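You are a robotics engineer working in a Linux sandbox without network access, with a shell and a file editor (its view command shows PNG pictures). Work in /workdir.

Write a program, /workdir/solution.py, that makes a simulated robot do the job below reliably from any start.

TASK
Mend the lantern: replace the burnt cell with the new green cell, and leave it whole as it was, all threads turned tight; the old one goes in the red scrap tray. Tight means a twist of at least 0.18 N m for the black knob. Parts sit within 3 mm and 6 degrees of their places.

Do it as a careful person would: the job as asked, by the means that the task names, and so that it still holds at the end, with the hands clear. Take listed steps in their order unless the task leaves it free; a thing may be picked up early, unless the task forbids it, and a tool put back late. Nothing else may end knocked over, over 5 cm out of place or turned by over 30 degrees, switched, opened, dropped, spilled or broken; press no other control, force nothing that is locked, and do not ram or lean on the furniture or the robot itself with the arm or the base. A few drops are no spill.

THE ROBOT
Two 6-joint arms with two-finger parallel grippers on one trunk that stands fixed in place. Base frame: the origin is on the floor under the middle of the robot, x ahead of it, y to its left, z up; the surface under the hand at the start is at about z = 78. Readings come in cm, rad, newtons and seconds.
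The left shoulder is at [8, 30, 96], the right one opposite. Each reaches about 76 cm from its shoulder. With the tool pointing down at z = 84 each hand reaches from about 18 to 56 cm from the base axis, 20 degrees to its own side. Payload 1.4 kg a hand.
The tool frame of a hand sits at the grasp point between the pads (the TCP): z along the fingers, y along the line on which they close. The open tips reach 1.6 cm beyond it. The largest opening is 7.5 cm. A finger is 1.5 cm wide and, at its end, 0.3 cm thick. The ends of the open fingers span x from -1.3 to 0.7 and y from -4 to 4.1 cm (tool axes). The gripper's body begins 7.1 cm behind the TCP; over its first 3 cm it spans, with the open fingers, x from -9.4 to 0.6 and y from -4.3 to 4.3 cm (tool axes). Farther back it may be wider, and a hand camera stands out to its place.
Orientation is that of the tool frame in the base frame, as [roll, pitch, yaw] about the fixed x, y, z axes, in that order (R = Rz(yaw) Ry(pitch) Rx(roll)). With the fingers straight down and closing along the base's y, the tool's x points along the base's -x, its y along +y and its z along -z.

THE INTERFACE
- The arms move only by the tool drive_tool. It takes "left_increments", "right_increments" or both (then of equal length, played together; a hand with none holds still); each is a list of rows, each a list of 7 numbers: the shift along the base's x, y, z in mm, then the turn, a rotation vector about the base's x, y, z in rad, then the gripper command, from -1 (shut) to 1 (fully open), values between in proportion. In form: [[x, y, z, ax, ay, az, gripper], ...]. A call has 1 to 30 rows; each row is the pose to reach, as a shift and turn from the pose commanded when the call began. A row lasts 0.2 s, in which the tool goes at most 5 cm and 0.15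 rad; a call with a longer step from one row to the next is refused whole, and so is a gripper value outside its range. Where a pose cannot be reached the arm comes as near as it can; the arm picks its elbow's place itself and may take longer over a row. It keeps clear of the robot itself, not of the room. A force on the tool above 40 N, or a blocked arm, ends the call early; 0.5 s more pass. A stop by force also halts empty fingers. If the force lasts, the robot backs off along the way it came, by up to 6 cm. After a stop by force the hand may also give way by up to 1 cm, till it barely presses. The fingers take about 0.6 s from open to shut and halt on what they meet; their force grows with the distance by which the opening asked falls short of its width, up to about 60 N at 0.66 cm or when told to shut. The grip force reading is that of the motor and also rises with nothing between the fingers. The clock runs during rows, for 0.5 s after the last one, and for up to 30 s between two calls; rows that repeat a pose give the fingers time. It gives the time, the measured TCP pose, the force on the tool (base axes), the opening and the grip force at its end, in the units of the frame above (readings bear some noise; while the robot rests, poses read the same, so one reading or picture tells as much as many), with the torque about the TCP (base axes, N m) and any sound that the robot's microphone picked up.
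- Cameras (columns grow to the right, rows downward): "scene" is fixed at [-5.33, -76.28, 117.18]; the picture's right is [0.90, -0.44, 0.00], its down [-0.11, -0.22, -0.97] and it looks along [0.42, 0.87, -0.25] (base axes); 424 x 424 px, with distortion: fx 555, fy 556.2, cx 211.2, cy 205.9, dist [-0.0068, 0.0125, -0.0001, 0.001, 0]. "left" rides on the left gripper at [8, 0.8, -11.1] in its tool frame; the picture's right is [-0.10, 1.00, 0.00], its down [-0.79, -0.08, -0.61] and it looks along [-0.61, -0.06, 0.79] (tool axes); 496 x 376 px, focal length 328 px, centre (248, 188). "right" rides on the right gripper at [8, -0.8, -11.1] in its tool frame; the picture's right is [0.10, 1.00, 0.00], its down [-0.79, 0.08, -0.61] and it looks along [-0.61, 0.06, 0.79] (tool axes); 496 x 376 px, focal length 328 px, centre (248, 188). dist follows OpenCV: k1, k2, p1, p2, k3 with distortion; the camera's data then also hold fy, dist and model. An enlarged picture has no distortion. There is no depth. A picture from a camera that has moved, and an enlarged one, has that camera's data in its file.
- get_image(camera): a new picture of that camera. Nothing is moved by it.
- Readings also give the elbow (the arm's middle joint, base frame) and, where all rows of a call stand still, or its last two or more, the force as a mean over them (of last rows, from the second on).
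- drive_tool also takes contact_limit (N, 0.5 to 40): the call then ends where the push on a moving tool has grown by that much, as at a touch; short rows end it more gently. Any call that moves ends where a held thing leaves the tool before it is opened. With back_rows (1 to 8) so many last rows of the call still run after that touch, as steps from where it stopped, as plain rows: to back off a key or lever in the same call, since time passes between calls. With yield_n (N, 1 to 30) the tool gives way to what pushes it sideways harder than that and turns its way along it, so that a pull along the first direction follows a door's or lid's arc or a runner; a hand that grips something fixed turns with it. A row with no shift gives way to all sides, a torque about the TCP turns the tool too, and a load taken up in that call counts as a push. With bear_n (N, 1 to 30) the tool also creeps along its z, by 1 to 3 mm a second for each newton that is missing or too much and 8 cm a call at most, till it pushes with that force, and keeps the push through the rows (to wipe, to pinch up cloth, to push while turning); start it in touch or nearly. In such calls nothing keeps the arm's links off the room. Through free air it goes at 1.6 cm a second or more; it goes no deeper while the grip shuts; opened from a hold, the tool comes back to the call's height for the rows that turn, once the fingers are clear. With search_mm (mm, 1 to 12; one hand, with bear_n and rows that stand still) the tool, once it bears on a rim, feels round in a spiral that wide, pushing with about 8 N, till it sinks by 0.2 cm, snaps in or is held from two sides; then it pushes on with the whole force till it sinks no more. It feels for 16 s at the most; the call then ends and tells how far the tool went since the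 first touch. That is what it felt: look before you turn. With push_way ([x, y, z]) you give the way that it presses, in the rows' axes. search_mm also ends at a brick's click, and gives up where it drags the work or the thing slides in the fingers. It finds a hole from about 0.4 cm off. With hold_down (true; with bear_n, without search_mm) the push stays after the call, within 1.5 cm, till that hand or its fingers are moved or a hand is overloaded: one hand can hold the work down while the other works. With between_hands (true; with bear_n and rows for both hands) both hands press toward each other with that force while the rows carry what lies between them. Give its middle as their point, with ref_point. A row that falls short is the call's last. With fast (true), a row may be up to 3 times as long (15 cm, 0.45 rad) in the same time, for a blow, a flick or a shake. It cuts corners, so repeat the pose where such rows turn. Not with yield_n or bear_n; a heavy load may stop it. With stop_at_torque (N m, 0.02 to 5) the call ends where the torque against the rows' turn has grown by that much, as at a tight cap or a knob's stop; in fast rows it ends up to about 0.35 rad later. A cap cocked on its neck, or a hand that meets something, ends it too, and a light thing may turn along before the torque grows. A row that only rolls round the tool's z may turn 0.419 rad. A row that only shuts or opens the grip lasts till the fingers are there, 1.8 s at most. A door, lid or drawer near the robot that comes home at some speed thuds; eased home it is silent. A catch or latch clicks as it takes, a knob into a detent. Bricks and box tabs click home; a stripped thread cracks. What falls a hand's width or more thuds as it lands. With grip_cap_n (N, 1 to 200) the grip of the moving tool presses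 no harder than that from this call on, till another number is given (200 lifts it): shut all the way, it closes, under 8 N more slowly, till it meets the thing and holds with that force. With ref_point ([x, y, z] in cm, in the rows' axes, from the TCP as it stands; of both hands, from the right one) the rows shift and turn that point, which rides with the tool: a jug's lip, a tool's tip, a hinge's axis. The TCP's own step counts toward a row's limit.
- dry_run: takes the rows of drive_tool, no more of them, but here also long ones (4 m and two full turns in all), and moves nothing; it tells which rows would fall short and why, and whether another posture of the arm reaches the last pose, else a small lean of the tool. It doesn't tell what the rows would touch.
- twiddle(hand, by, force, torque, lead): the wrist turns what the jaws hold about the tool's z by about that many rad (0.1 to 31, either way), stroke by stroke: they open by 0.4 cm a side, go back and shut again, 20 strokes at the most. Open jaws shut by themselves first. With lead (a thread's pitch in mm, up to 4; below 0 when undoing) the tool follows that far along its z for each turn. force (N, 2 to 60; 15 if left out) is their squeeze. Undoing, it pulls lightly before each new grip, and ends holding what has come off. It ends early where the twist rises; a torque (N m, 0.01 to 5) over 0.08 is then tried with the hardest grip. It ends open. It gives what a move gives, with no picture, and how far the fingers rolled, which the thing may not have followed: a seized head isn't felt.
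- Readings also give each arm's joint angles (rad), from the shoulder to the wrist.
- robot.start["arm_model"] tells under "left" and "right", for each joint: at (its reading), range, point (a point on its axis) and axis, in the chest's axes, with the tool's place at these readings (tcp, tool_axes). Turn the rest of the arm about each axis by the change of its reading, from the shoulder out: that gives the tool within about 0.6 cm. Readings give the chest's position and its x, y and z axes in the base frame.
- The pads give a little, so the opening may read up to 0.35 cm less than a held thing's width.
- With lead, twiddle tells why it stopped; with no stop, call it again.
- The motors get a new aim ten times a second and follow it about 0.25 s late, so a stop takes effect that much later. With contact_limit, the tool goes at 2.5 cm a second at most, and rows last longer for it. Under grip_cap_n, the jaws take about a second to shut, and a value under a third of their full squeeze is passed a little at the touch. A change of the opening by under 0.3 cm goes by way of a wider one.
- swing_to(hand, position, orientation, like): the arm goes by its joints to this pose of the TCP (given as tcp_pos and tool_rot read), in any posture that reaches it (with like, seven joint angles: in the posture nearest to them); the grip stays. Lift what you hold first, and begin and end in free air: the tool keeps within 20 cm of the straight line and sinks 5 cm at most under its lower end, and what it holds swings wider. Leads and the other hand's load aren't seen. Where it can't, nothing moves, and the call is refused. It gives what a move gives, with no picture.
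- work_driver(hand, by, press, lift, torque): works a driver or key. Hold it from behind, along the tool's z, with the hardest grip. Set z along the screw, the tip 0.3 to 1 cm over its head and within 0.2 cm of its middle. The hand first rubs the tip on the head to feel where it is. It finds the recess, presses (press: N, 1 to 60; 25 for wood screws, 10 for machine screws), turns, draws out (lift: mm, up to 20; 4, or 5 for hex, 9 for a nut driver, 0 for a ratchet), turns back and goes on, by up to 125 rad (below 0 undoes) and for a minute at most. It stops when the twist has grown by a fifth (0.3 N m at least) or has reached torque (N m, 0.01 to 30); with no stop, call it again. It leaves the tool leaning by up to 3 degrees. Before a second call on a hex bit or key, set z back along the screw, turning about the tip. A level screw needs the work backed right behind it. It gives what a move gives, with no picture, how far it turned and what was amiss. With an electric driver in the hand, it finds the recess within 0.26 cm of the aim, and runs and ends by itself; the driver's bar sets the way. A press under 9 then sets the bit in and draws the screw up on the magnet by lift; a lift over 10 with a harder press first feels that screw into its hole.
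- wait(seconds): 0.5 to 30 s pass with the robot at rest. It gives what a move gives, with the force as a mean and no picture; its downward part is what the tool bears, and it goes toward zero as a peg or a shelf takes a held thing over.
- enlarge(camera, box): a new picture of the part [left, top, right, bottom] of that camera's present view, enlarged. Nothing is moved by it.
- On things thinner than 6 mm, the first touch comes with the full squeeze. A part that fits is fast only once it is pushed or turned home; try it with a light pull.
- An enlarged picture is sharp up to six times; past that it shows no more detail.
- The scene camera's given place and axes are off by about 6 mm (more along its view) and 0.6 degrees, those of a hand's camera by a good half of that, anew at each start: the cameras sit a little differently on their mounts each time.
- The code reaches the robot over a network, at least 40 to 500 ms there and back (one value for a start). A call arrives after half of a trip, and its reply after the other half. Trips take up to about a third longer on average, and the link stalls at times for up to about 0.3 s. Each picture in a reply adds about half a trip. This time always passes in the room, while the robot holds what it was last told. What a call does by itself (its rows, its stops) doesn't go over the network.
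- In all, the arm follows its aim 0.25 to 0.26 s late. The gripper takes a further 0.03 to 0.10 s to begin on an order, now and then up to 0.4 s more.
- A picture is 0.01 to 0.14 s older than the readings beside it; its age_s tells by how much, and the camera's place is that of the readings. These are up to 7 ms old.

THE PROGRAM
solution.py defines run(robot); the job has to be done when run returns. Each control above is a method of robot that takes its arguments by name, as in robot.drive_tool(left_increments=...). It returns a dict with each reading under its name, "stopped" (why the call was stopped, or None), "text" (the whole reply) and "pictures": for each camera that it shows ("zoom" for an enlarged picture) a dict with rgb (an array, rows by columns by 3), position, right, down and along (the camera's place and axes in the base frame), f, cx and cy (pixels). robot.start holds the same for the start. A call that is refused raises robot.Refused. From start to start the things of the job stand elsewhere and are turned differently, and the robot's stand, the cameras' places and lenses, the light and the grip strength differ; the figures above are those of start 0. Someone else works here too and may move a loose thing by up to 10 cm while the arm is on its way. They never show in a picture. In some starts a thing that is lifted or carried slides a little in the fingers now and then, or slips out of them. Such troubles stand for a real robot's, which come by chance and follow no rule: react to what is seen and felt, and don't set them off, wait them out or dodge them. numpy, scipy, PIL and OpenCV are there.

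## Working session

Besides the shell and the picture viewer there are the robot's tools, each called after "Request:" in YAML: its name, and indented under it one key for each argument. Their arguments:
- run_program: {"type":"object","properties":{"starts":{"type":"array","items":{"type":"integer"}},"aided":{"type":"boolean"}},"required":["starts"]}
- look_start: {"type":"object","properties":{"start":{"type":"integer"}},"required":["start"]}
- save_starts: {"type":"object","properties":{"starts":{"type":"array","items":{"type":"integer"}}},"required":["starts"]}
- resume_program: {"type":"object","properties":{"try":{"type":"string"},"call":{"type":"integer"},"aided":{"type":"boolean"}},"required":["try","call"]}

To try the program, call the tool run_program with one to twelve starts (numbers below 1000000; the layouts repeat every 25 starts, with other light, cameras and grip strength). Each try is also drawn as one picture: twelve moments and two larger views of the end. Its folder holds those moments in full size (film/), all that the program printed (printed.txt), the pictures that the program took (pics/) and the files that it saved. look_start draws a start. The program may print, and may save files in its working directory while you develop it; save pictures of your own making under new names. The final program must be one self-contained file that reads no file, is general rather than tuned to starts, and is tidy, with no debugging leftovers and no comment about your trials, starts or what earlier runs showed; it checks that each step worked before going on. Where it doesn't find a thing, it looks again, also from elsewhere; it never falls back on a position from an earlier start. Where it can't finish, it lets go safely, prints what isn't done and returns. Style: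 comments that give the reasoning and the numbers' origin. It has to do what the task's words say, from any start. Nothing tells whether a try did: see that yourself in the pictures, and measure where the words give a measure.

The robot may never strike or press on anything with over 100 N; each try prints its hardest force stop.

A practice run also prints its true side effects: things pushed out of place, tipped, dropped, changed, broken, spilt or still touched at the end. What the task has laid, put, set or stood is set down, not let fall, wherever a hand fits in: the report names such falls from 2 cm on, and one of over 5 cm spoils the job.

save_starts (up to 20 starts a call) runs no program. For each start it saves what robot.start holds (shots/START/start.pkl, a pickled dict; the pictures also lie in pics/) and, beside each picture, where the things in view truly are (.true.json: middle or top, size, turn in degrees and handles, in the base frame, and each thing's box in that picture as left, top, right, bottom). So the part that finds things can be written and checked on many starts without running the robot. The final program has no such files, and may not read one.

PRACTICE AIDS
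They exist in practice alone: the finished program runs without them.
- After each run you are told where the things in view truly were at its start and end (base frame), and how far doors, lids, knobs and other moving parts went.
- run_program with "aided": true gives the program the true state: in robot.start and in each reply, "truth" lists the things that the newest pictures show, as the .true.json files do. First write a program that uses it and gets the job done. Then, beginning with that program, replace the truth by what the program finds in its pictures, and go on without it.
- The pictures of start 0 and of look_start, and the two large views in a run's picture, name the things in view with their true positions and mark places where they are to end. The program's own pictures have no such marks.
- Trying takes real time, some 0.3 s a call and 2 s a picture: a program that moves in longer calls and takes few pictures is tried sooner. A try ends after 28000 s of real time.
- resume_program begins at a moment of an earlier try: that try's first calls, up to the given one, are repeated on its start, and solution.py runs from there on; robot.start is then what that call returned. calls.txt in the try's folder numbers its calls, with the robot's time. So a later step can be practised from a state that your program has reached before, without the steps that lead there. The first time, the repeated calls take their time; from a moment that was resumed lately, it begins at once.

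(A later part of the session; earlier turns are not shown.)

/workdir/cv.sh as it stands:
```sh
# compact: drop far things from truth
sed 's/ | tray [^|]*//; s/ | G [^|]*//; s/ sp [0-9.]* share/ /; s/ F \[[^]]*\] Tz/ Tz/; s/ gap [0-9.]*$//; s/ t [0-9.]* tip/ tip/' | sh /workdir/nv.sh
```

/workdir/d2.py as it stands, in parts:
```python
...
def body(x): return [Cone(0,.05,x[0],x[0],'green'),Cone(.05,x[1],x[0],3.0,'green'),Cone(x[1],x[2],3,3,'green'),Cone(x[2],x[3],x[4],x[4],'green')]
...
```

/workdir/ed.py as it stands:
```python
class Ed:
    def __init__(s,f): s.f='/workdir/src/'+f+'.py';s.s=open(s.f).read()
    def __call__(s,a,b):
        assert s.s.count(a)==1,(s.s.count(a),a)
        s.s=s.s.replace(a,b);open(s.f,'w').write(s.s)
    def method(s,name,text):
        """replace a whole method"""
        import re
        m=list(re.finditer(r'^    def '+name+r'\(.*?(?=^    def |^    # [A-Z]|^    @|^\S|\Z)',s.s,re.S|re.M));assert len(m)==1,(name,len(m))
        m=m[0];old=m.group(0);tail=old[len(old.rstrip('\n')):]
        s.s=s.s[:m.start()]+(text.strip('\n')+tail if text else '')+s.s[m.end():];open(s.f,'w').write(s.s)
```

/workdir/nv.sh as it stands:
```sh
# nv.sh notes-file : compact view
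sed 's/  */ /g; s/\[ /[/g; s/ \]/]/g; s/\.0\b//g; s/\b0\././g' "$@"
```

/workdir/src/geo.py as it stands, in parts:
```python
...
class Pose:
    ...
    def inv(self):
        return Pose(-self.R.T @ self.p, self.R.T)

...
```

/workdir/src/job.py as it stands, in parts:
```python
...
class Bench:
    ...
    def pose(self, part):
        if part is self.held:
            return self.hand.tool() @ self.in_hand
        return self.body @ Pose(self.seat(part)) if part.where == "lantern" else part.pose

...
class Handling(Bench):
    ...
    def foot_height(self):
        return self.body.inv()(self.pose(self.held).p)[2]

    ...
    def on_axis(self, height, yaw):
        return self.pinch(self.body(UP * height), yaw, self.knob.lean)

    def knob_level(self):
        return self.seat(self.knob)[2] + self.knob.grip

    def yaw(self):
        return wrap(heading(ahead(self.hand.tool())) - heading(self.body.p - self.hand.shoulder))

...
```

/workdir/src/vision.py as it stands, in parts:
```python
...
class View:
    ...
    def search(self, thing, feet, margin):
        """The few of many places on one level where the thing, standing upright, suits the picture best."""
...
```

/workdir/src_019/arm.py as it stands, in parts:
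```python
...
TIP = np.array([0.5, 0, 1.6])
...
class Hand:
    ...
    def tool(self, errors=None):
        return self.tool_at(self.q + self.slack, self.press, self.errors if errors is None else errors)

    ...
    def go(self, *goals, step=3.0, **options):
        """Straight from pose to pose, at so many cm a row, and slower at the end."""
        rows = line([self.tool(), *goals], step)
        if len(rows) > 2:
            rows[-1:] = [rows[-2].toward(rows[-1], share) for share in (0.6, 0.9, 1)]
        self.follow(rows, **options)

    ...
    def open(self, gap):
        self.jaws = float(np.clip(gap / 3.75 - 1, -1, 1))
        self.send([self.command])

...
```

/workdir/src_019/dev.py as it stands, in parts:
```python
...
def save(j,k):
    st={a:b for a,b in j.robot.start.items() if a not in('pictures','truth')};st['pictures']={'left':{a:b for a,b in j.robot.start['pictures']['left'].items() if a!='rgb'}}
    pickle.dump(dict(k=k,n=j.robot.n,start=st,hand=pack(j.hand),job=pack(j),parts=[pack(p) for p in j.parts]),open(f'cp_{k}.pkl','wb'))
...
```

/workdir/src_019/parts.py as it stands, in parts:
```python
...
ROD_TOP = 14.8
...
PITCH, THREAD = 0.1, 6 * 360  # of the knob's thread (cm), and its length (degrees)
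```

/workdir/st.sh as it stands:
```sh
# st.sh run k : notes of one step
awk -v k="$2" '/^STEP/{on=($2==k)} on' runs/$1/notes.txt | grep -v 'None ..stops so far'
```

View /workdir/runs/020_start100/film.png

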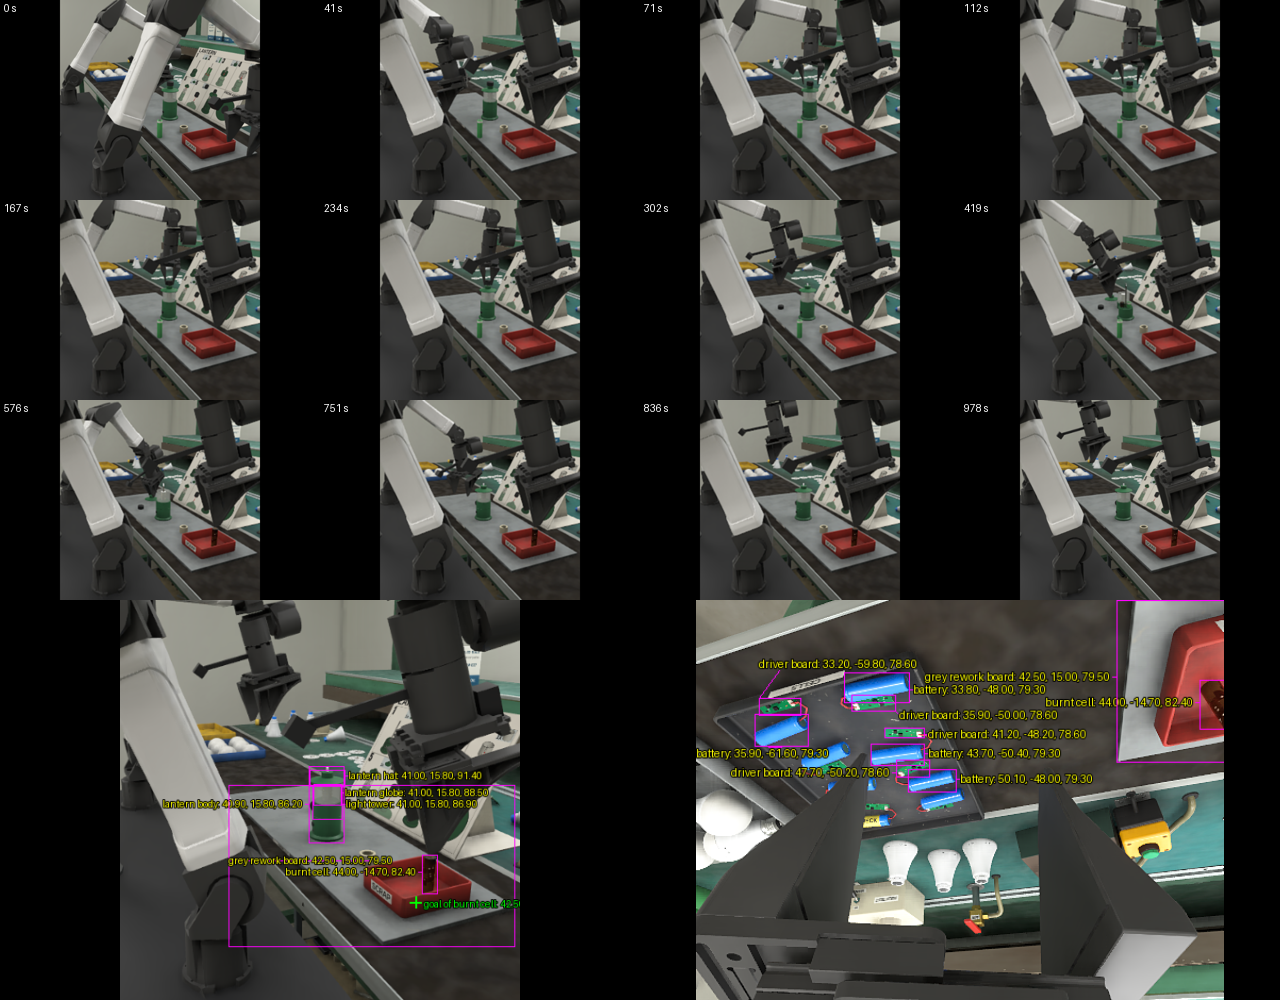

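```bash
cd /workdir; python3 - <<'E'
import re,glob
for d in sorted(glob.glob('runs/019_start*'))+sorted(glob.glob('runs/018_start*')):
    L=open(d+'/notes.txt').read().split('\n');step=-1;out={}
    for l in L:
        if l.startswith('STEP'): step=int(l.split()[1])
        if step in(10,11,12,13) and '||' in l:
            g={k:re.search(k+r' [\d.]+ [-\d.]+ ([\d.]+) y(-?\d+)',l) for k in 'THB'}
            if g['B']:
                for k in 'TH':
                    if g[k] and ((k=='T' and 86.5<float(g[k][1])) or (k=='H' and 91<float(g[k][1]))):
                        v=(float(g[k][1]),(int(g[k][2])-int(g['B'][2])+180)%360-180)
                        o=out.setdefault(k,[])
                        if not o or abs(o[-1][1]-v[1])>0 or abs(o[-1][0]-v[0])>1.5: o.append(v)
    print(d[5:],*(k+' '+' '.join('%g:%d'%x for x in v[:7])+' .. %d'%v[-1][1] for k,v in out.items()))
E
tail -60 runs/020_start100/calls.txt | cut -c1-200 | head -c 5000
```

```text
019_start76 T 98.1:0 93:0 86.9:0 86.9:-1 86.9:0 .. 0 H 96.1:0 95.5:1 93.4:1 91.4:0 91.4:-1 91.4:0 91.4:-1 .. -1
019_start77 T 98.2:0 93:0 86.9:0 86.9:1 86.9:0 86.9:1 86.9:0 .. 0 H 96.4:-1 93.3:-1 91.4:-1 91.4:0 91.4:-1 91.4:0 91.4:-1 .. 0
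019_start78 T 97.9:-1 97.8:0 97.6:-1 93.1:-1 86.9:-1 86.9:0 86.9:1 .. 0 H 96.2:-1 93.1:-1 91.4:-1 91.4:0 91.4:-1 91.4:0 91.4:1 .. 0
019_start81 T 97.8:-1 93.2:-1 86.9:-1 .. -1 H 96.1:-1 93.4:-1 91.4:-1 91.4:0 91.4:-1 91.4:0 91.4:-1 .. -2
019_start83 T 98.3:0 97.7:1 93.1:1 86.9:0 86.9:1 86.9:0 86.9:1 .. 1 H 95.9:0 95.4:1 93.3:1 91.4:0 91.4:1 91.4:0 91.4:1 .. 0
019_start84 T 98.4:0 93.2:1 86.9:1 86.9:0 86.9:1 86.9:0 86.9:1 .. 1 H 96.2:0 95.7:-1 93.4:-1 91.4:-1 91.4:0 91.4:1 91.4:0 .. 1
019_start85 T 98.1:0 97.8:-1 93:-1 86.9:-1 86.9:0 86.9:-1 86.9:0 .. -1 H 95.8:0 93.3:0 91.4:0 91.4:1 91.4:0 91.4:1 91.4:0 .. -1
019_start89 T 98.1:31 93:31 86.9:31 86.9:32 86.9:31 86.9:32 86.9:33 .. 32 H 96.1:-2 96.1:-3 93.3:-3 91.4:-3 91.4:-2 91.4:-3 91.4:-2 .. -2
019_start92 T 98.2:-1 93:-1 86.9:-1 86.9:0 86.9:-1 86.9:0 86.9:-1 .. 0 H 96.2:-1 93.5:-1 91.4:-2 91.4:-1 .. -1
019_start97 T 98.1:-1 97.4:0 93:-1 86.9:-1 86.9:-2 86.9:-1 .. -1 H 96.1:0 93.4:0 91.4:0 91.4:-1 91.4:0 91.4:-1 91.4:0 .. -1
019_start98 T 98.1:-1 93.1:-1 86.9:-1 86.9:0 86.9:-1 86.9:0 86.9:-1 .. -1 H 96.4:1 93.3:1 91.4:1 91.4:2 91.4:1 91.4:2 91.4:1 .. 1
019_start99 T 98.3:-1 93:-1 86.9:-1 86.9:0 86.9:-1 86.9:1 86.9:0 .. 0 H 96.2:0 95.7:1 93.4:1 91.4:1 91.4:2 91.4:1 91.4:2 .. 1
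018_start54 T 98.2:0 93.2:0 86.9:-1 86.9:0 86.9:-1 86.9:0 86.9:-1 .. 0 H 96.1:0 95.6:-1 93.4:0 91.4:0 91.4:-1 91.4:0 91.4:-1 .. 0
018_start55 T 98:-1 97.9:0 93.1:0 86.9:0 86.9:-1 86.9:-2 86.9:-1 .. -1 H 96.4:3 95.8:4 93.4:4 91.4:4 91.4:3 91.4:2 91.4:3 .. 1
018_start57 T 98:-14 93.1:-14 86.9:-14 86.9:-15 .. -15 H 96.4:-1 95.7:0 93.2:-1 91.4:-1 91.4:-2 91.4:-1 91.4:-2 .. -2
018_start59
018_start61 T 98.3:-1 93.2:-1 86.9:-1 86.9:-2 86.9:-1 86.9:-2 86.9:-1 .. -1 H 96:-1 93.4:-1 91.4:-1 91.4:0 91.4:-1 91.4:0 91.4:-1 .. -1
018_start63 T 98.4:1 93.1:0 86.9:0 86.9:1 86.9:0 86.9:1 86.9:0 .. -1 H 95.9:1 95.6:0 93.5:1 91.4:0 91.4:-1 91.4:0 91.4:1 .. -1
018_start65 T 98.4:-1 97.8:0 93.2:-1 86.9:-1 .. -1 H 96.5:-1 93.1:-1 91.4:-1 91.4:0 91.4:-1 91.4:0 91.4:-1 .. -2
018_start66 T 98:-2 97.7:-1 93:-1 86.9:-1 86.9:-2 86.9:-3 86.9:-2 .. -2 H 95.9:0 93.3:0 91.4:0 91.4:-1 91.4:-2 91.4:-1 91.4:-2 .. -2
018_start68 T 98.2:2 97.7:3 97.5:5 93:5 86.9:5 86.9:4 86.9:3 .. 4 H 96.4:-1 95.7:0 93.3:-1 91.4:-1 91.4:-2 91.4:-3 91.4:-2 .. -3
018_start69 T 98:4 92.9:4 86.9:4 86.9:5 86.9:4 86.9:5 86.9:4 .. 4 H 96.4:-2 95.7:-1 93.3:-1 91.4:-1 91.4:-2 91.4:-3 91.4:-2 .. -3
018_start70 T 98.4:0 98.4:-1 97.7:0 93:0 86.9:0 86.9:-1 86.9:0 .. -1 H 96.4:-2 93.4:-2 91.4:-2 91.4:-3 91.4:-2 91.4:-3 91.4:-2 .. -4
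018_start71 T 98.2:0 93:0 86.9:0 86.9:-1 86.9:-2 86.9:-1 86.9:-2 .. -1 H 95.7:-1 95.7:0 93.4:0 91.4:0 91.4:-1 91.4:-2 91.4:0 .. -1
465 850.1 s drive_tool
466 850.2 s get_image
467 855.2 s drive_tool
468 855.4 s get_image
469 861.8 s drive_tool
470 862.0 s get_image
471 864.5 s drive_tool
472 864.6 s get_image
473 870.3 s drive_tool
474 870.5 s get_image
475 873.8 s drive_tool
476 873.9 s get_image
477 877.2 s drive_tool
478 877.4 s get_image
479 882.2 s drive_tool
480 882.4 s get_image
481 887.4 s drive_tool
482 887.6 s get_image
483 893.9 s drive_tool
484 894.0 s get_image
485 896.6 s drive_tool
486 896.7 s get_image
487 897.8 s drive_tool
488 898.7 s drive_tool
489 901.1 s drive_tool
490 905.0 s drive_tool
491 905.2 s get_image
492 908.4 s drive_tool
493 908.6 s get_image
494 911.8 s drive_tool
495 911.9 s get_image
496 915.2 s drive_tool
497 915.4 s get_image
498 918.6 s drive_tool
499 918.8 s get_image
500 923.5 s drive_tool
501 923.7 s get_image
502 928.6 s drive_tool
503 928.8 s get_image
504 935.2 s drive_tool
505 935.4 s get_image
506 940.9 s drive_tool
507 941.0 s get_image
508 944.3 s drive_tool
509 944.4 s get_image
510 947.7 s drive_tool
511 947.8 s get_image
512 952.7 s drive_tool
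513 952.9 s get_image
514 958.1 s drive_tool
515 958.3 s get_image
516 964.8 s drive_tool
517 965.0 s get_image
518 967.6 s drive_tool
519 967.7 s get_image
520 968.8 s drive_tool
521 969.6 s drive_tool
522 972.1 s drive_tool
523 973.0 s drive_tool
524 977.5 s drive_tool
```

```bash
cd /workdir && cat mont.py; ls runs/020_start100/pics | grep -v json | tail -75 | tr '\n' ' '; sed -n 375,425p runs/020_start100/calls.txt | cut -c1-160 | tr '\n' ';'
```

```text
import sys
from PIL import Image, ImageDraw
def mont(files,out,cols=3,scale=1.0,label=True):
    ims=[Image.open(f).convert('RGB') if isinstance(f,str) else Image.fromarray(f) for f in files]
    ims=[i.resize((int(i.width*scale),int(i.height*scale)),Image.LANCZOS) for i in ims]
    w=max(i.width for i in ims);h=max(i.height for i in ims)
    rows=(len(ims)+cols-1)//cols
    W=Image.new('RGB',(w*cols,h*rows))
    d=ImageDraw.Draw(W)
    for j,im in enumerate(ims):
        W.paste(im,(w*(j%cols),h*(j//cols)))
        if label and isinstance(files[j],str): d.text((w*(j%cols)+3,h*(j//cols)+2),'/'.join(files[j].split('/')[-3:])[-40:],fill=(255,255,0))
    W.save(out)
if __name__=='__main__':
    mont(sys.argv[4:],sys.argv[1],int(sys.argv[2]),float(sys.argv[3]))
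397_zoom.png 399_zoom.png 400_left.png 402_left.png 404_left.png 407_zoom.png 412_left.png 418_left.png 424_left.png 426_left.png 428_left.png 430_left.png 432_left.png 435_left.png 437_left.png 439_left.png 441_left.png 443_left.png 445_left.png 447_left.png 450_left.png 452_left.png 454_left.png 456_left.png 458_left.png 460_left.png 465_left.png 467_left.png 470_left.png 472_left.png 474_left.png 476_left.png 478_left.png 480_left.png 482_left.png 484_left.png 486_left.png 489_left.png 491_left.png 493_left.png 495_left.png 497_left.png 499_left.png 504_left.png 506_left.png 508_left.png 511_left.png 513_left.png 515_left.png 517_left.png 519_left.png 521_left.png 523_left.png 525_left.png 527_left.png 529_left.png 532_left.png 534_left.png 536_left.png 538_left.png 543_left.png 545_left.png 547_left.png 549_left.png 551_left.png 553_left.png 555_left.png 558_left.png 560_left.png 562_left.png 564_left.png 566_left.png 568_left.png 570_left.png 572_left.png 375 652.2 s drive_tool;376 654.9 s drive_tool;377 659.5 s drive_tool;378 659.7 s get_image;379 663.0 s drive_tool;380 663.1 s get_image;381 666.4 s drive_tool;382 666.6 s get_image;383 669.9 s drive_tool;384 670.1 s get_image;385 674.0 s drive_tool;386 674.2 s get_image;387 678.9 s drive_tool;388 679.1 s get_image;389 684.0 s drive_tool;390 684.1 s get_image;391 689.2 s drive_tool;392 689.3 s get_image;393 695.7 s drive_tool;394 695.8 s get_image;395 697.9 s drive_tool;396 698.0 s get_image;397 703.5 s drive_tool;398 703.7 s get_image;399 706.9 s drive_tool;400 707.1 s get_image;401 712.0 s drive_tool;402 712.2 s get_image;403 715.9 s drive_tool;404 716.1 s get_image;405 720.7 s drive_tool;406 720.9 s get_image;407 725.8 s drive_tool;408 726.0 s get_image;409 732.8 s drive_tool;410 733.0 s get_image;411 735.5 s drive_tool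;412 735.7 s get_image;413 736.7 s drive_tool;414 737.6 s drive_tool;415 740.1 s drive_tool;416 744.0 s drive_tool;417 744.2 s get_image;418 747.3 s drive_tool;419 747.5 s get_image;420 750.7 s drive_tool;421 750.8 s get_image;422 754.3 s drive_tool;423 754.4 s get_image;424 758.3 s drive_tool;425 758.4 s get_image;
```

```bash
cd /workdir && P=runs/020_start100/pics; python3 mont.py m.png 4 0.62 $(ls $P/39[0-9]*.png | tail -5) $P/400_left.png $P/402_left.png $P/404_left.png $P/407_zoom.png $P/412_left.png $P/418_left.png $P/424_left.png $P/426_left.png $P/428_left.png $P/430_left.png $P/432_left.png; sed -n 345,376p runs/020_start100/calls.txt | cut -c1-160 | tr '\n' ';'; head -c 600 runs/020_start100/printed.txt
```

```text
345 605.2 s drive_tool;346 605.3 s get_image;347 607.8 s drive_tool;348 608.0 s get_image;349 609.6 s drive_tool;350 612.1 s drive_tool;351 615.0 s drive_tool;352 615.1 s enlarge;353 618.2 s drive_tool;354 618.3 s enlarge;355 618.6 s get_image;356 620.4 s drive_tool;357 620.6 s get_image;358 623.1 s drive_tool;359 623.3 s get_image;360 624.8 s drive_tool;361 627.7 s drive_tool;362 627.8 s enlarge;363 629.6 s drive_tool;364 634.1 s drive_tool;365 635.1 s drive_tool;366 636.6 s drive_tool;367 636.7 s get_image;368 639.5 s drive_tool;369 640.4 s drive_tool;370 641.4 s drive_tool;371 646.4 s drive_tool;372 646.6 s get_image;373 650.1 s drive_tool;374 650.9 s drive_tool;375 652.2 s drive_tool;376 654.9 s drive_tool;Gave up: the knob cannot be found. Not done: screw the knob tight, stand the lantern as it stood, take the hand away.
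```

View /workdir/m.png

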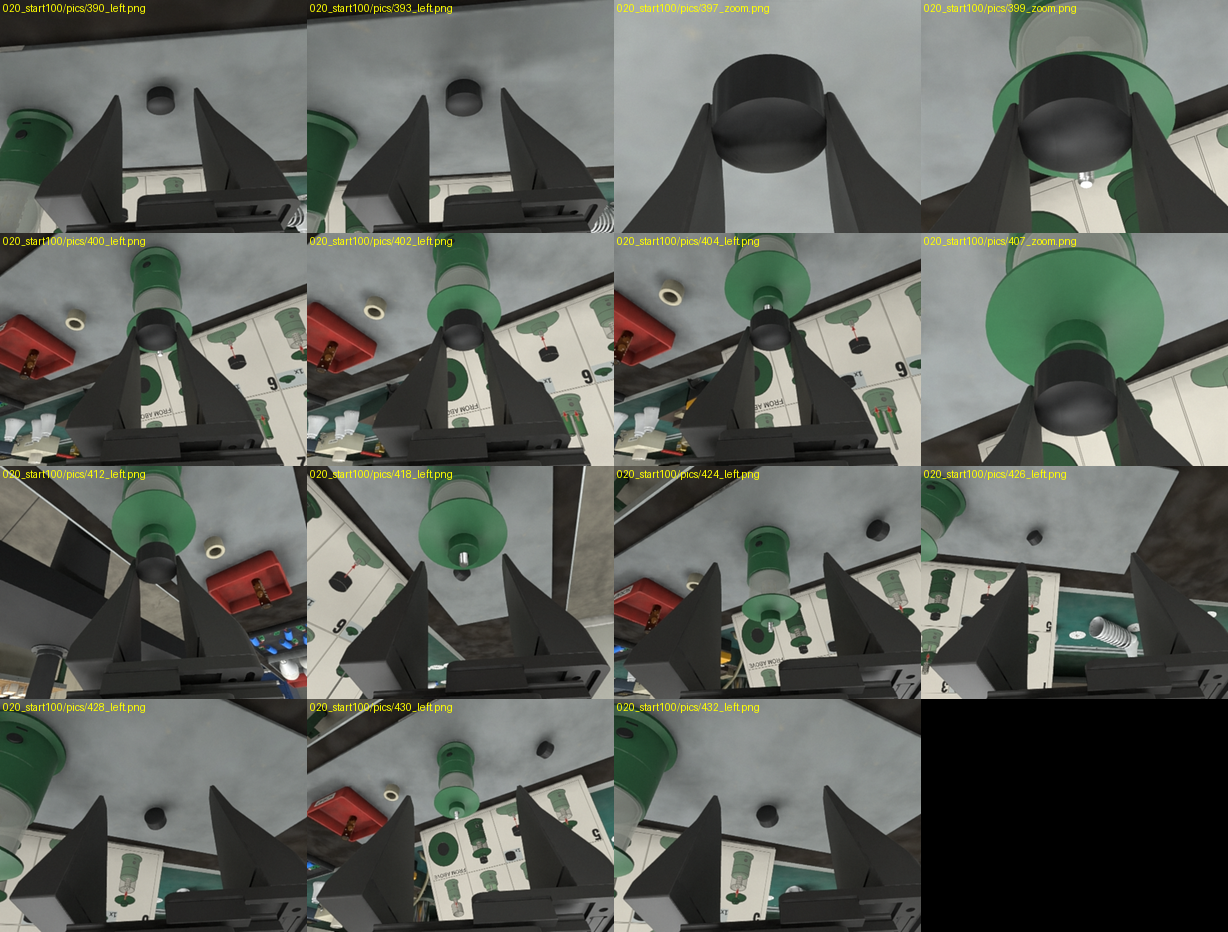

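```bash
cd /workdir && P=runs/020_start100/pics; python3 - <<'E'
from PIL import Image
P='runs/020_start100/pics/'
a=Image.open(P+'404_left.png').crop((170,20,330,200)).resize((560,630),Image.LANCZOS)
b=Image.open(P+'412_left.png').crop((170,20,330,200)).resize((560,630),Image.LANCZOS)
c=Image.open(P+'407_zoom.png')
W=Image.new('RGB',(1620,630));W.paste(a,(0,0));W.paste(c,(560,100));W.paste(b,(1060,0));W.save('m.png')
E
ls runs/020_start100; ls runs/020_start100/film; cat $P/412_left.json | head -c 800
```

```text
calls.txt
film
film.png
pics
printed.txt
solution.py
00_0s.png
01_41s.png
02_71s.png
03_112s.png
04_167s.png
05_234s.png
06_302s.png
07_419s.png
08_576s.png
09_751s.png
10_836s.png
11_978s.png
{"position": [46.49, 23.09, 106.26], "right": [0.7539, -0.6369, 0.161], "down": [-0.5129, -0.4175, 0.7502], "along": [-0.4105, -0.6481, -0.6414], "f": 328.1, "cx": 248.0, "cy": 188.0, "age_s": 0.093}
```

View /workdir/m.png

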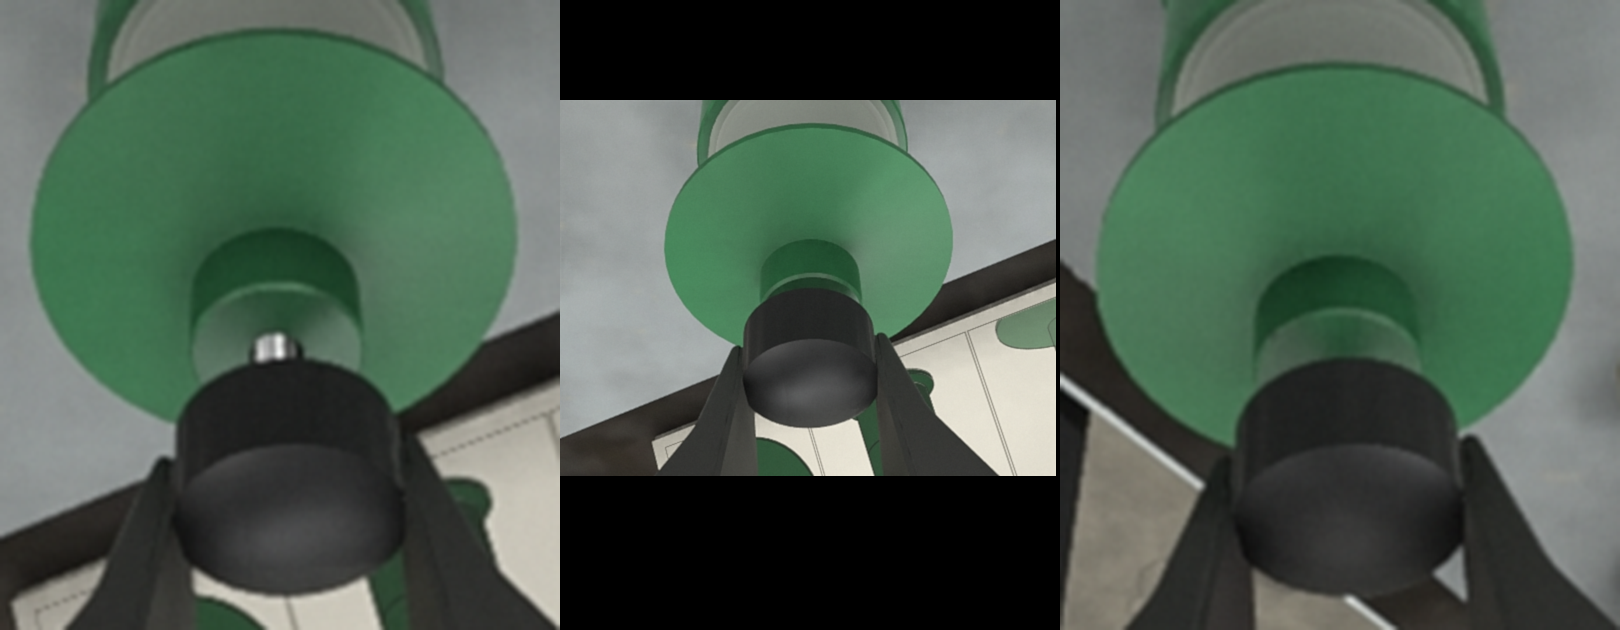

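```bash
cd /workdir && for s in 84 89 92 99 76; do echo "=== $s"; sh st.sh 019_start$s 12 | sh cv.sh | awk '/line_up/{f=1} f{print} /knob_comes_off False/{exit}' | sed 's/|| .*\(K [^|]*\).*/\1/' | cut -c1-150 | tail -17; done | head -c 9000
```

```text
=== 84
 mv 395 tip [37.53 22.85 15.64] err [-.04 .05 .03] [.1 -.1 .2] P 0 Tz 0
 fit 396 lantern .97 foot [38.07 22.65 .04] tilt [.3 .1] moved [.02 .02 .04]
 = rel [-.08 .04 15.59] head 1 K 37.3 22.4 95.2 y-124 
 mv 397 tip [37.52 22.73 15.6] err [-.07 -.09 -.05] [-.2 .2 -.] P 0 Tz .03
 mv 398 tip [37.54 22.78 15.59] err [-.05 -.04 -.06] [-. .2 -.] P 0 Tz -.05
 mv 399 tip [37.38 22.82 14.79] err [-.22 -.04 .94] [-. .2 -.] P .5 Tz .02
 fit 400 lantern .81 foot [38.17 22.59 -.06] tilt [.5 .1] moved [.12 -.07 -.06]
 = rel [-.38 .09 14.83] head 1 K 37.1 22.4 94.4 y-125 
 mv 401 tip [37.39 22.83 14.71] err [-.56 .02 .17] [.1 1. .1] P 12 Tz -.02
 mv 402 tip [38.22 23.01 14.22] err [-.03 -.11 -.32] [.4 .7 .2] P 12 Tz .11
 mv 403 tip [38.32 22.99 14.36] err [-.03 -.02 -.16] [.2 .4 .1] P 0 Tz .04
 mv 404 tip [38.14 23.04 15.24] err [-.05 -.2 -.48] [.3 .9 .1] P 0 Tz -.07
 mv 405 tip [38.27 23.03 15.38] err [-.06 -.08 -.34] [.2 .6 .1] P 0 Tz .03
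 fit 406 lantern .91 foot [38.13 22.71 .98] tilt [.4 -.3] moved [-.05 .07 1.04]
 fit 406 lantern .92 foot [38.14 22.72 1.] tilt [.4 -.3] moved [-.06 .08 .04]
 mv 407 tip [37.88 23.12 14.38] err [-.1 -.46 -.04] [.2 .7 .2] P 0 Tz -.02
 < knob_comes_off False rise 2075
=== 89
 = rel [.27 -.08 15.58] head 5 K 39.2 20.8 95.2 y-50 
 mv 416 tip [38.11 20.9 15.75] err [.08 -.08 -.02] [-.2 .1 -.1] P 0 Tz .05
 mv 417 tip [37.89 21.04 15.53] err [-.16 -.01 -.24] [.2 .5 -.1] P 0 Tz -.01
 mv 418 tip [37.87 21.05 15.55] err [-.18 -.01 -.23] [.2 .5 -.1] P 0 Tz .03
 mv 419 tip [37.91 21.03 14.96] err [-.14 -.02 .99] [.1 .2 -.1] P .5 Tz .01
 fit 420 lantern .83 foot [38.25 20.92 -.08] tilt [.5 .] moved [.04 -.03 -.08]
 = rel [-.24 .09 14.87] head 5 K 38.8 20.9 94.4 y-50 
 mv 421 tip [37.88 21.07 14.73] err [-.16 .01 .21] [-. .1 .1] P 12 Tz -.04
 mv 422 tip [38.14 21.06 14.3] err [.29 -.24 -.22] [-.3 1. .2] P 12 Tz .06
 mv 423 tip [38.35 21.03 14.61] err [.25 -.05 .11] [-.4 .4 .1] P 0 Tz .08
 mv 424 tip [38.16 21.25 15.19] err [.12 -.29 -.51] [.1 .8 -.] P 0 Tz .04
 mv 425 tip [38.23 21.26 15.36] err [.08 -.24 -.34] [.1 .7 .] P 0 Tz .02
 mv 426 tip [38.29 21.29 15.41] err [.04 -.2 -.29] [.2 .6 .] P 0 Tz -.04
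 fit 427 lantern .81 foot [38.24 21.36 .81] tilt [.2 -.7] moved [-.04 .34 .89]
 fit 427 lantern .83 foot [38.24 21.36 .83] tilt [.2 -.7] moved [-.05 .35 .11]
 mv 428 tip [38.43 21.25 14.64] err [.03 -.05 .25] [.1 .2 .] P 0 Tz 0
 < knob_comes_off False rise 2065
=== 92
 = rel [-3. .61 15.8] head -7 K 34.1 21.1 95.4 y-103 
 mv 369 tip [37.66 19.73 15.64] err [-.04 .03 -.1] [.2 -. -.1] P 0 Tz -.08
 fit 370 lantern .93 foot [37.83 19.65 .07] tilt [.1 -.3] moved [.08 -.04 .07]
 = rel [-.14 .09 15.46] head -7 K 37 20.2 95.1 y-103 
 mv 371 tip [37.8 19.66 15.74] err [-.01 .02 -.03] [. -.2 -.1] P 0 Tz -.06
 mv 372 tip [37.59 19.72 14.91] err [-.21 .02 .93] [.1 .1 -.1] P .5 Tz -.02
 fit 373 lantern .83 foot [37.84 19.6 -.01] tilt [.3 -.2] moved [.03 -.04 -.01]
 = rel [-.27 .11 14.81] head -7 K 36.9 20.2 94.4 y-103 
 mv 374 tip [37.6 19.69 14.81] err [. .05 .22] [-. -.1 -.] P 12 Tz -.05
 mv 375 tip [37.95 19.56 14.43] err [.29 .06 -.16] [-.8 .8 .6] P 12 Tz .05
 mv 376 tip [37.98 19.6 14.44] err [.25 .07 -.13] [-.8 .7 .3] P 0 Tz .07
 mv 377 tip [37.82 19.91 15.33] err [-. -.13 -.45] [.3 .9 -.] P 0 Tz .01
 mv 378 tip [37.96 19.86 15.46] err [.02 .01 -.31] [.2 .6 -.1] P 0 Tz -.01
 fit 379 lantern .94 foot [37.96 20.07 .95] tilt [-.4 -.6] moved [.03 .42 .96]
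 fit 379 lantern .95 foot [37.96 20.08 .96] tilt [-.4 -.7] moved [.03 .43 -.05]
 mv 380 tip [37.66 19.96 14.52] err [-.03 -.28 .05] [.3 .8 -.1] P 0 Tz -.04
 < knob_comes_off False rise 2081
=== 99
 = rel [-2.5 .98 16.11] head -4 K 34.7 17.9 95.6 y6 
 mv 425 tip [36.14 16.79 15.64] err [-.1 . .05] [.1 -.2 -.2] P 0 Tz .08
 fit 426 lantern .99 foot [36.6 16.66 .] tilt [-.1 -.3] moved [.05 . .]
 = rel [.03 -.01 15.6] head -4 K 37.3 16.7 95.2 y5 
 mv 427 tip [36.32 16.77 15.69] err [. .04 .06] [.1 -.1 -.1] P 0 Tz .01
 mv 428 tip [36.14 16.84 14.46] err [-.17 .04 .62] [.3 .4 -.1] P .5 Tz -.04
 fit 429 lantern .75 foot [36.54 16.61 -.06] tilt [.1 -.1] moved [-.03 -.01 -.06]
 = rel [.03 .03 14.48] head -4 K 37.3 16.8 94 y6 
 mv 430 tip [35.72 16.86 14.29] err [-.5 -.08 -.25] [.5 1. -.1] P 12 Tz 0
 mv 431 tip [36.6 16.95 14.13] err [.01 -.12 -.41] [.6 .8 .2] P 12 Tz .05
 mv 432 tip [36.78 16.92 14.37] err [-.05 .05 -.15] [.3 .4 .1] P 0 Tz .04
 mv 433 tip [36.52 17.03 15.21] err [-.03 -.23 -.5] [.6 1. .] P 0 Tz 0
 mv 434 tip [36.81 16.91 15.4] err [-.06 .08 -.32] [.3 .4 .] P 0 Tz -.01
 fit 435 lantern .89 foot [36.72 16.61 1.06] tilt [-.4 -.6] moved [.13 -.06 1.12]
 fit 435 lantern .89 foot [36.73 16.62 1.09] tilt [-.4 -.6] moved [.13 -.04 .12]
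 mv 436 tip [36.48 17.05 14.42] err [-.02 -.27 .01] [.4 .7 .] P 0 Tz -.01
 < knob_comes_off False rise 2065
=== 76
 mv 380 tip [43.06 25.71 15.46] err [.02 -.1 -.15] [-.1 .1 -.1] P 0 Tz -.02
 fit 381 lantern .94 foot [43.33 25.68 -.] tilt [.1 .] moved [.02 -.07 -.]
 = rel [-.02 -.01 15.42] head -0 K 43.1 25.7 95 y-72 
 mv 382 tip [43.06 25.72 15.69] err [-.02 -.01 .05] [-.1 .1 .] P 0 Tz -.01
 mv 383 tip [43.12 25.7 14.5] err [.04 -.02 .66] [-.1 -.1 -.] P .5 Tz .01
 fit 384 lantern .81 foot [43.27 25.76 -.01] tilt [.3 -.1] moved [-.04 .06 -.01]
 = rel [.06 -.07 14.47] head -0 K 43.2 25.7 94 y-72 
 mv 385 tip [43.25 25.69 14.64] err [.25 -.06 .04] [-.2 -.5 -.1] P 12 Tz .01
 mv 386 tip [43.39 25.82 14.56] err [.27 .06 -.04] [-.3 .1 .2] P 12 Tz .07
 mv 387 tip [43.31 25.87 14.43] err [.21 -. -.14] [-.2 .3 .] P 0 Tz .05
 mv 388 tip [43.03 26.11 15.29] err [-.07 -.23 -.48] [-.1 1. .1] P 0 Tz .04
 mv 389 tip [43.08 26.1 15.36] err [-.04 -.19 -.41] [.2 .8 -.1] P 0 Tz .03
 mv 390 tip [43.44 26.06 15.39] err [.04 .14 -.38] [.1 . -.1] P 0 Tz -.03
 fit 391 lantern .89 foot [43.58 26.04 .9] tilt [-.4 -.3] moved [.22 .24 .91]
 fit 391 lantern .90 foot [43.58 26.06 .92] tilt [-.4 -.4] moved [.22 .26 -.04]
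 mv 392 tip [42.99 26.11 14.5] err [-.06 -.28 .02] [.1 .4 -.1] P 0 Tz -.04
 < knob_comes_off False rise 2085
```

```bash
cd /workdir && python3 - <<'E'
import re,glob,numpy as np
np.set_printoptions(precision=2,suppress=True)
def vec(s): return np.array([float(x) for x in s.split()])
for d in sorted(glob.glob('runs/01[5-9]_start*')):
    try: L=open(d+'/notes.txt').read().split('\n')
    except: continue
    for i,l in enumerate(L):
        if '> line_up knob' in l:
            nud=l.split()[-1]
            for j in range(i,min(i+60,len(L))):
                if ' mv ' in L[j] and ' P 0.5' in L[j]:
                    e=vec(re.search(r'err \[(.*?)\]',L[j])[1]);k=j-1
                    while ' mv ' not in L[k]: k-=1
                    e0=vec(re.search(r'err \[(.*?)\]',L[k])[1])
                    r=[x for x in L[j:j+6] if '= rel' in x]
                    if not r: print(d[5:],'no rel');break
                    r=r[0];rel=vec(re.search(r'rel \[(.*?)\]',r)[1]);h=float(re.search(r'head (\S+)',r)[1])
                    K=re.search(r'K ([\d.]+) ([-\d.]+) ([\d.]+)',r);B=re.search(r'B ([\d.]+) ([-\d.]+) ([\d.]+)',r)
                    print(d[5:],'n',nud,'before',e0[:2],'after',e,'rel',rel,'true',np.array([float(K[1])-float(B[1]),float(K[2])-float(B[2])]) if K and B else '',K[3] if K else '')
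                    break
E
```

```text
016_start1 n 0 before [ 0.04 -0.11] after [-0.08 -0.06  0.62] rel [-0.02 -0.02 14.48] true [0. 0.] 94
016_start10 n 0 before [0.07 0.02] after [-0.11  0.    0.54] rel [-0.05  0.01 14.44] true [0. 0.] 94
016_start3 n 0 before [ 0.03 -0.03] after [-0.22 -0.02  1.  ] rel [-0.29  0.07 14.86] true [-0.3  0.1] 94.4
016_start3 n 0.2 before [0.09 0.04] after [-0.21  0.03  0.5 ] rel [ 0.05 -0.03 14.46] true [0. 0.] 94
017_start25 n 0 before [-0.09  0.05] after [0.13 0.06 0.59] rel [ 0.14 -0.   14.44] true [0. 0.] 94
017_start27 n 0 before [-0.1  -0.03] after [ 0.54 -0.04  0.9 ] rel [ 0.05 -0.03 14.69] true [ 0.3 -0.1] 94.2
017_start27 n 0.2 before [ 0.06 -0.  ] after [ 0.37 -0.01  0.81] rel [ 0.05 -0.05 14.57] true [ 0.3 -0.1] 94.2
017_start29 n 0 before [ 0.03 -0.02] after [ 0.32 -0.03  0.86] rel [ 0.04 -0.03 14.64] true [ 0.2 -0.1] 94.2
017_start29 n 0.2 before [ 0.06 -0.03] after [ 0.44 -0.04  0.9 ] rel [-0.06 -0.03 14.66] true [ 0.4 -0.2] 94.2
017_start29 n -0.2 before [-0.01 -0.02] after [ 0.6  -0.04  0.93] rel [ 0.35 -0.11 14.79] true [ 0.3 -0.2] 94.4
017_start29 n 0.3 before [-0.06  0.08] after [0.34 0.04 0.73] rel [ 0.28 -0.05 14.52] true [ 0.4 -0.2] 94.2
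017_start30 n 0 before [-0.08  0.08] after [ 0.7  -0.05  1.14] rel [ 0.34 -0.1  14.96] true [ 0.5 -0.2] 94.5
017_start30 n 0.2 before [0.06 0.02] after [ 0.46 -0.01  0.78] rel [ 0.09 -0.11 14.56] true [ 0.3 -0.1] 94.2
017_start31 n 0 before [0.03 0.05] after [-0.02  0.03  0.52] rel [ 0.01 -0.03 14.37] true [0. 0.] 94
017_start36 n 0 before [-0.02  0.01] after [0.1  0.01 0.69] rel [ 0.11 -0.05 14.55] true [ 0.  -0.1] 94.1
017_start37 n 0 before [-0.02 -0.07] after [ 0.08 -0.07  0.6 ] rel [ 0.06 -0.01 14.41] true [0. 0.] 94.1
017_start42 n 0 before [-0.04 -0.01] after [ 0.02 -0.04  0.62] rel [-0.05 -0.06 14.47] true [0. 0.] 94
017_start44 n 0 before [0.03 0.  ] after [-0.02 -0.    0.75] rel [-0.06 -0.02 14.58] true [ 0.1 -0.1] 94
018_start54 n 0 before [ 0.12 -0.03] after [ 0.05 -0.04  0.55] rel [-0.03 -0.03 14.44] true [0.1 0. ] 94
018_start55 n 0 before [-0.05  0.01] after [-0.22  0.01  1.02] rel [-0.26  0.11 14.91] true [-0.2  0.2] 94.4
018_start57 n 0 before [0.04 0.04] after [-0.09  0.03  0.53] rel [-0.01  0.03 14.44] true [0. 0.] 94
018_start61 n 0 before [0.02 0.02] after [0.14 0.02 0.59] rel [ 0.07 -0.02 14.46] true [0. 0.] 94
018_start63 n 0 before [ 0.06 -0.  ] after [-0.03  0.03  0.55] rel [ 0.01  0.05 14.44] true [0. 0.] 94
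018_start65 n 0 before [-0.06 -0.05] after [-0.07 -0.05  0.59] rel [-0.02 -0.   14.43] true [0. 0.] 94
018_start66 n 0 before [-0.08 -0.  ] after [-0.37 -0.02  0.94] rel [-0.48  0.07 14.84] true [-0.4  0.1] 94.4
018_start68 n 0 before [ 0.01 -0.07] after [-0.04 -0.05  0.61] rel [-0.05  0.02 14.47] true [0. 0.] 94
018_start69 n 0 before [ 0.01 -0.1 ] after [-0.07 -0.03  0.59] rel [-0.08 -0.01 14.45] true [0. 0.] 94
018_start70 n 0 before [0.06 0.02] after [-0.14  0.01  0.97] rel [-0.24  0.01 14.88] true [-0.4  0. ] 94.4
018_start71 n 0 before [0.01 0.03] after [-0.07 -0.    0.58] rel [-0.08 -0.04 14.44] true [0.1 0. ] 94
019_start76 n 0 before [-0.02 -0.01] after [ 0.04 -0.02  0.66] rel [ 0.06 -0.07 14.47] true [0. 0.] 94
019_start77 n 0 before [-0.05 -0.01] after [ 0.01 -0.01  0.59] rel [ 0.06 -0.05 14.43] true [0. 0.] 94
019_start78 n 0 before [-0.    0.03] after [ 0.06 -0.    0.6 ] rel [ 0.01 -0.05 14.44] true [0. 0.] 94
019_start81 n 0 before [0.08 0.03] after [-0.01 -0.    0.63] rel [-0.01 -0.06 14.47] true [0.1 0. ] 94
019_start83 n 0 before [0.02 0.01] after [0.02 0.01 0.58] rel [ 0.01  0.06 14.44] true [0. 0.] 94
019_start84 n 0 before [-0.05 -0.04] after [-0.22 -0.04  0.94] rel [-0.38  0.09 14.83] true [-0.3  0.1] 94.4
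019_start85 n 0 before [ 0.01 -0.  ] after [ 0.08 -0.01  0.6 ] rel [ 0.13 -0.03 14.43] true [0. 0.] 94
019_start89 n 0 before [-0.18 -0.01] after [-0.14 -0.02  0.99] rel [-0.24  0.09 14.87] true [-0.3  0.1] 94.4
019_start92 n 0 before [-0.01  0.02] after [-0.21  0.02  0.93] rel [-0.27  0.11 14.81] true [-0.4  0.1] 94.4
019_start97 n 0 before [-0.09 -0.02] after [ 0.13 -0.04  0.61] rel [ 0.05 -0.14 14.44] true [0. 0.] 94
019_start98 n 0 before [-0.02  0.02] after [0.01 0.02 0.56] rel [-0.04  0.05 14.45] true [0. 0.] 94
019_start99 n 0 before [0.07 0.07] after [-0.15  0.01  0.92] rel [-0.23  0.09 14.82] true [-0.3  0.2] 94.4
019_start99 n 0.2 before [0.   0.04] after [-0.17  0.04  0.62] rel [ 0.03  0.03 14.48] true [0. 0.] 94
```

```bash
cd /workdir && python3 - <<'E'
from ed import Ed
r=Ed('job')
r('''        for nudge in (0, 0.2, -0.2, 0.35, -0.35):
            self.undone = THREAD
''','''        # The hole takes the rod from 1.7 mm off, and the soft arm draws in by 1 mm as it goes down.
        for nudge in (0.1, 0.3, -0.1, 0.1, 0.5, -0.3):
            self.undone = THREAD
''')
r('''            if self.foot_height() > ROD_TOP + 0.15:  # it stands on the rod's end, or beside it
''','''            if self.foot_height() > ROD_TOP - 0.12:  # it has not sunk, but stands on the rod's end
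''')
r('''        hand, level, yaw = self.hand, self.knob_level(), self.yaw()
        in_hand = hand.tool().inv() @ self.pose(self.knob)
''','''        hand, yaw = self.hand, self.yaw()
        level = max(self.knob_level(), self.body.inv()(hand.tool()(TIP))[2])
        in_hand = hand.tool().inv() @ self.pose(self.knob)
''')
r('''            hand.go(self.on_axis(level - 0.1, yaw), step=0.4)
''','''            hand.go(self.on_axis(self.knob_level() - 0.1, yaw), step=0.4)
''')
E
for d in runs/01[3-9]_start*; do grep -B12 -m1 -E 'held thing left|has left the fingers' $d/notes.txt 2>/dev/null | grep -E '^ +>|shut|mv |!!|TROUBLE' | sh cv.sh | cut -c1-100 | tail -6 | sed "s|^|${d#runs/} |"; done | head -c 5000; for d in runs/01[6-9]_start*; do grep -E 'knob_comes_off' -B4 $d/notes.txt | grep 'fit' | sed 's/.*moved//' | tr -d '\n'; echo; done | tail -14 | cut -c1-220
```

```text
017_start32  mv 159 tip [41.38 24.63 13.86] err [-.05 -.08 .07] [-.2 .2 -.] P 0 Tz -.03
017_start32  mv 161 tip [42.55 24.39 12.72] err [-.05 -.01 -.14] [-.1 . .1] P 0 Tz 0
017_start32  shut 15 2.3 15.4
017_start32  > lift
017_start32  mv 163 tip [42.79 24.38 13.44] err [.15 . -.11] [-. -.2 .] P 0 Tz -.03
017_start32  !! 164 stopped in row 8 (left hand): the held thing left the tool; the commanded pose is now the me
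018_start57  mv 291 tip [37.1 12.61 1.31] err [.18 .12 .08] [. -.2 .1] P 0 Tz -.04
018_start57  mv 292 tip [36.99 12.66 1.25] err [.06 .11 .01] [.1 -.1 .1] P 0 Tz .06
018_start57  shut 20 5.92 18.9
018_start57  > lift
018_start57  mv 294 tip [34.31 14.03 5.31] err [.07 -.04 .05] [-.2 -.4 -.] P 0 Tz 0
018_start57  ## TROUBLE the light tower has left the fingers
018_start69  mv 200 tip [36.57 13.66 7.04] err [.09 -.14 -.02] [-.1 . .2] P 0 Tz -.1
018_start69  mv 202 tip [37.63 13.26 6.12] err [.02 -.04 .02] [. .1 .] P 0 Tz .09
018_start69  shut 20 5.95 16.9
018_start69  > lift
018_start69  mv 204 tip [37.76 13.22 6.73] err [-.06 -. -.25] [.2 .3 -.] P 0 Tz .01
018_start69  !! 205 stopped in row 12 (left hand): the held thing left the tool; the commanded pose is now the m
019_start81  mv 244 tip [46.01 18.54 9.26] err [-.05 .03 -.06] [. -. .2] P 0 Tz .02
019_start81  mv 246 tip [49.82 17.39 6.24] err [-.14 -.04 -.06] [. -.1 .] P 0 Tz .07
019_start81  mv 248 tip [51.12 16.92 5.27] err [.07 -.09 .01] [-.1 .2 -.1] P 0 Tz .06
019_start81  shut 20 1.72 15.7
019_start81  > lift
019_start81  !! 250 stopped in row 11 (left hand): the held thing left the tool; the commanded pose is now the m
019_start89  mv 257 tip [35.53 21.46 6.54] err [-.22 -.04 -.21] [-.2 .5 .1] P 0 Tz .06
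019_start89  mv 259 tip [36.92 21.13 5.82] err [-.04 -.05 .04] [.1 .2 -.2] P 0 Tz .01
019_start89  shut 20 1.71 18.7
019_start89  > lift
019_start89  mv 261 tip [37.13 21.15 6.55] err [.07 . -.14] [-.1 -.3 .] P 0 Tz -.03
019_start89  !! 262 stopped in row 10 (left hand): the held thing left the tool; the commanded pose is now the m
 [ 0.27 -0.09  0.14] [ 0.17 -0.06  0.27] [-0.12  0.24  1.08] [-0.11  0.25  0.05]
 [ 0.05 -0.02  0.  ] [ 0.05 -0.02 -0.  ] [-0.1   0.4   1.01] [-0.11  0.41 -0.08]
 [0.15 0.02 0.08] [0.16 0.01 0.07] [0.22 0.24 0.91] [ 0.22  0.26 -0.04]
 [ 0.15 -0.03  0.05] [ 0.16 -0.03  0.04] [-0.21 -0.08  0.98] [-0.21 -0.08 -0.04]
 [ 0.08 -0.06  0.06] [ 0.09 -0.06  0.06] [ 0.06 -0.07  1.11] [ 0.06 -0.06  0.09]
 [ 0.09 -0.    0.05] [ 0.09 -0.    0.05] [-0.05  0.57  0.57] [-0.05  0.57 -0.  ]
 [ 0.14 -0.01  0.07] [ 0.15 -0.02  0.06] [0.34 0.13 0.97] [0.33 0.14 0.14]
 [ 0.05 -0.03  0.07] [ 0.05 -0.03  0.07] [-0.05  0.07  1.04] [-0.06  0.08  0.04]
 [ 0.21 -0.06  0.13] [ 0.23 -0.06  0.12] [-0.15  0.15  0.91] [-0.15  0.17  0.03]
 [ 0.14 -0.03  0.18] [ 0.14 -0.03  0.18] [-0.04  0.34  0.89] [-0.05  0.35  0.11]
 [ 0.19 -0.06  0.09] [ 0.2  -0.07  0.07] [0.03 0.42 0.96] [ 0.03  0.43 -0.05]
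 [ 0.14 -0.02  0.2 ] [ 0.14 -0.02  0.2 ] [0.05 0.18 0.9 ] [0.05 0.18 0.03]
 [ 0.05 -0.07  0.19] [-0.36  0.09  0.71] [-0.13 -0.25  1.16] [-0.13 -0.23  0.08]
 [ 0.15 -0.05  0.1 ] [ 0.15 -0.05  0.09] [ 0.13 -0.04  0.11] [ 0.02 -0.01  0.28] [ 0.13 -0.06  1.12] [ 0.13 -0.04  0.12]
```

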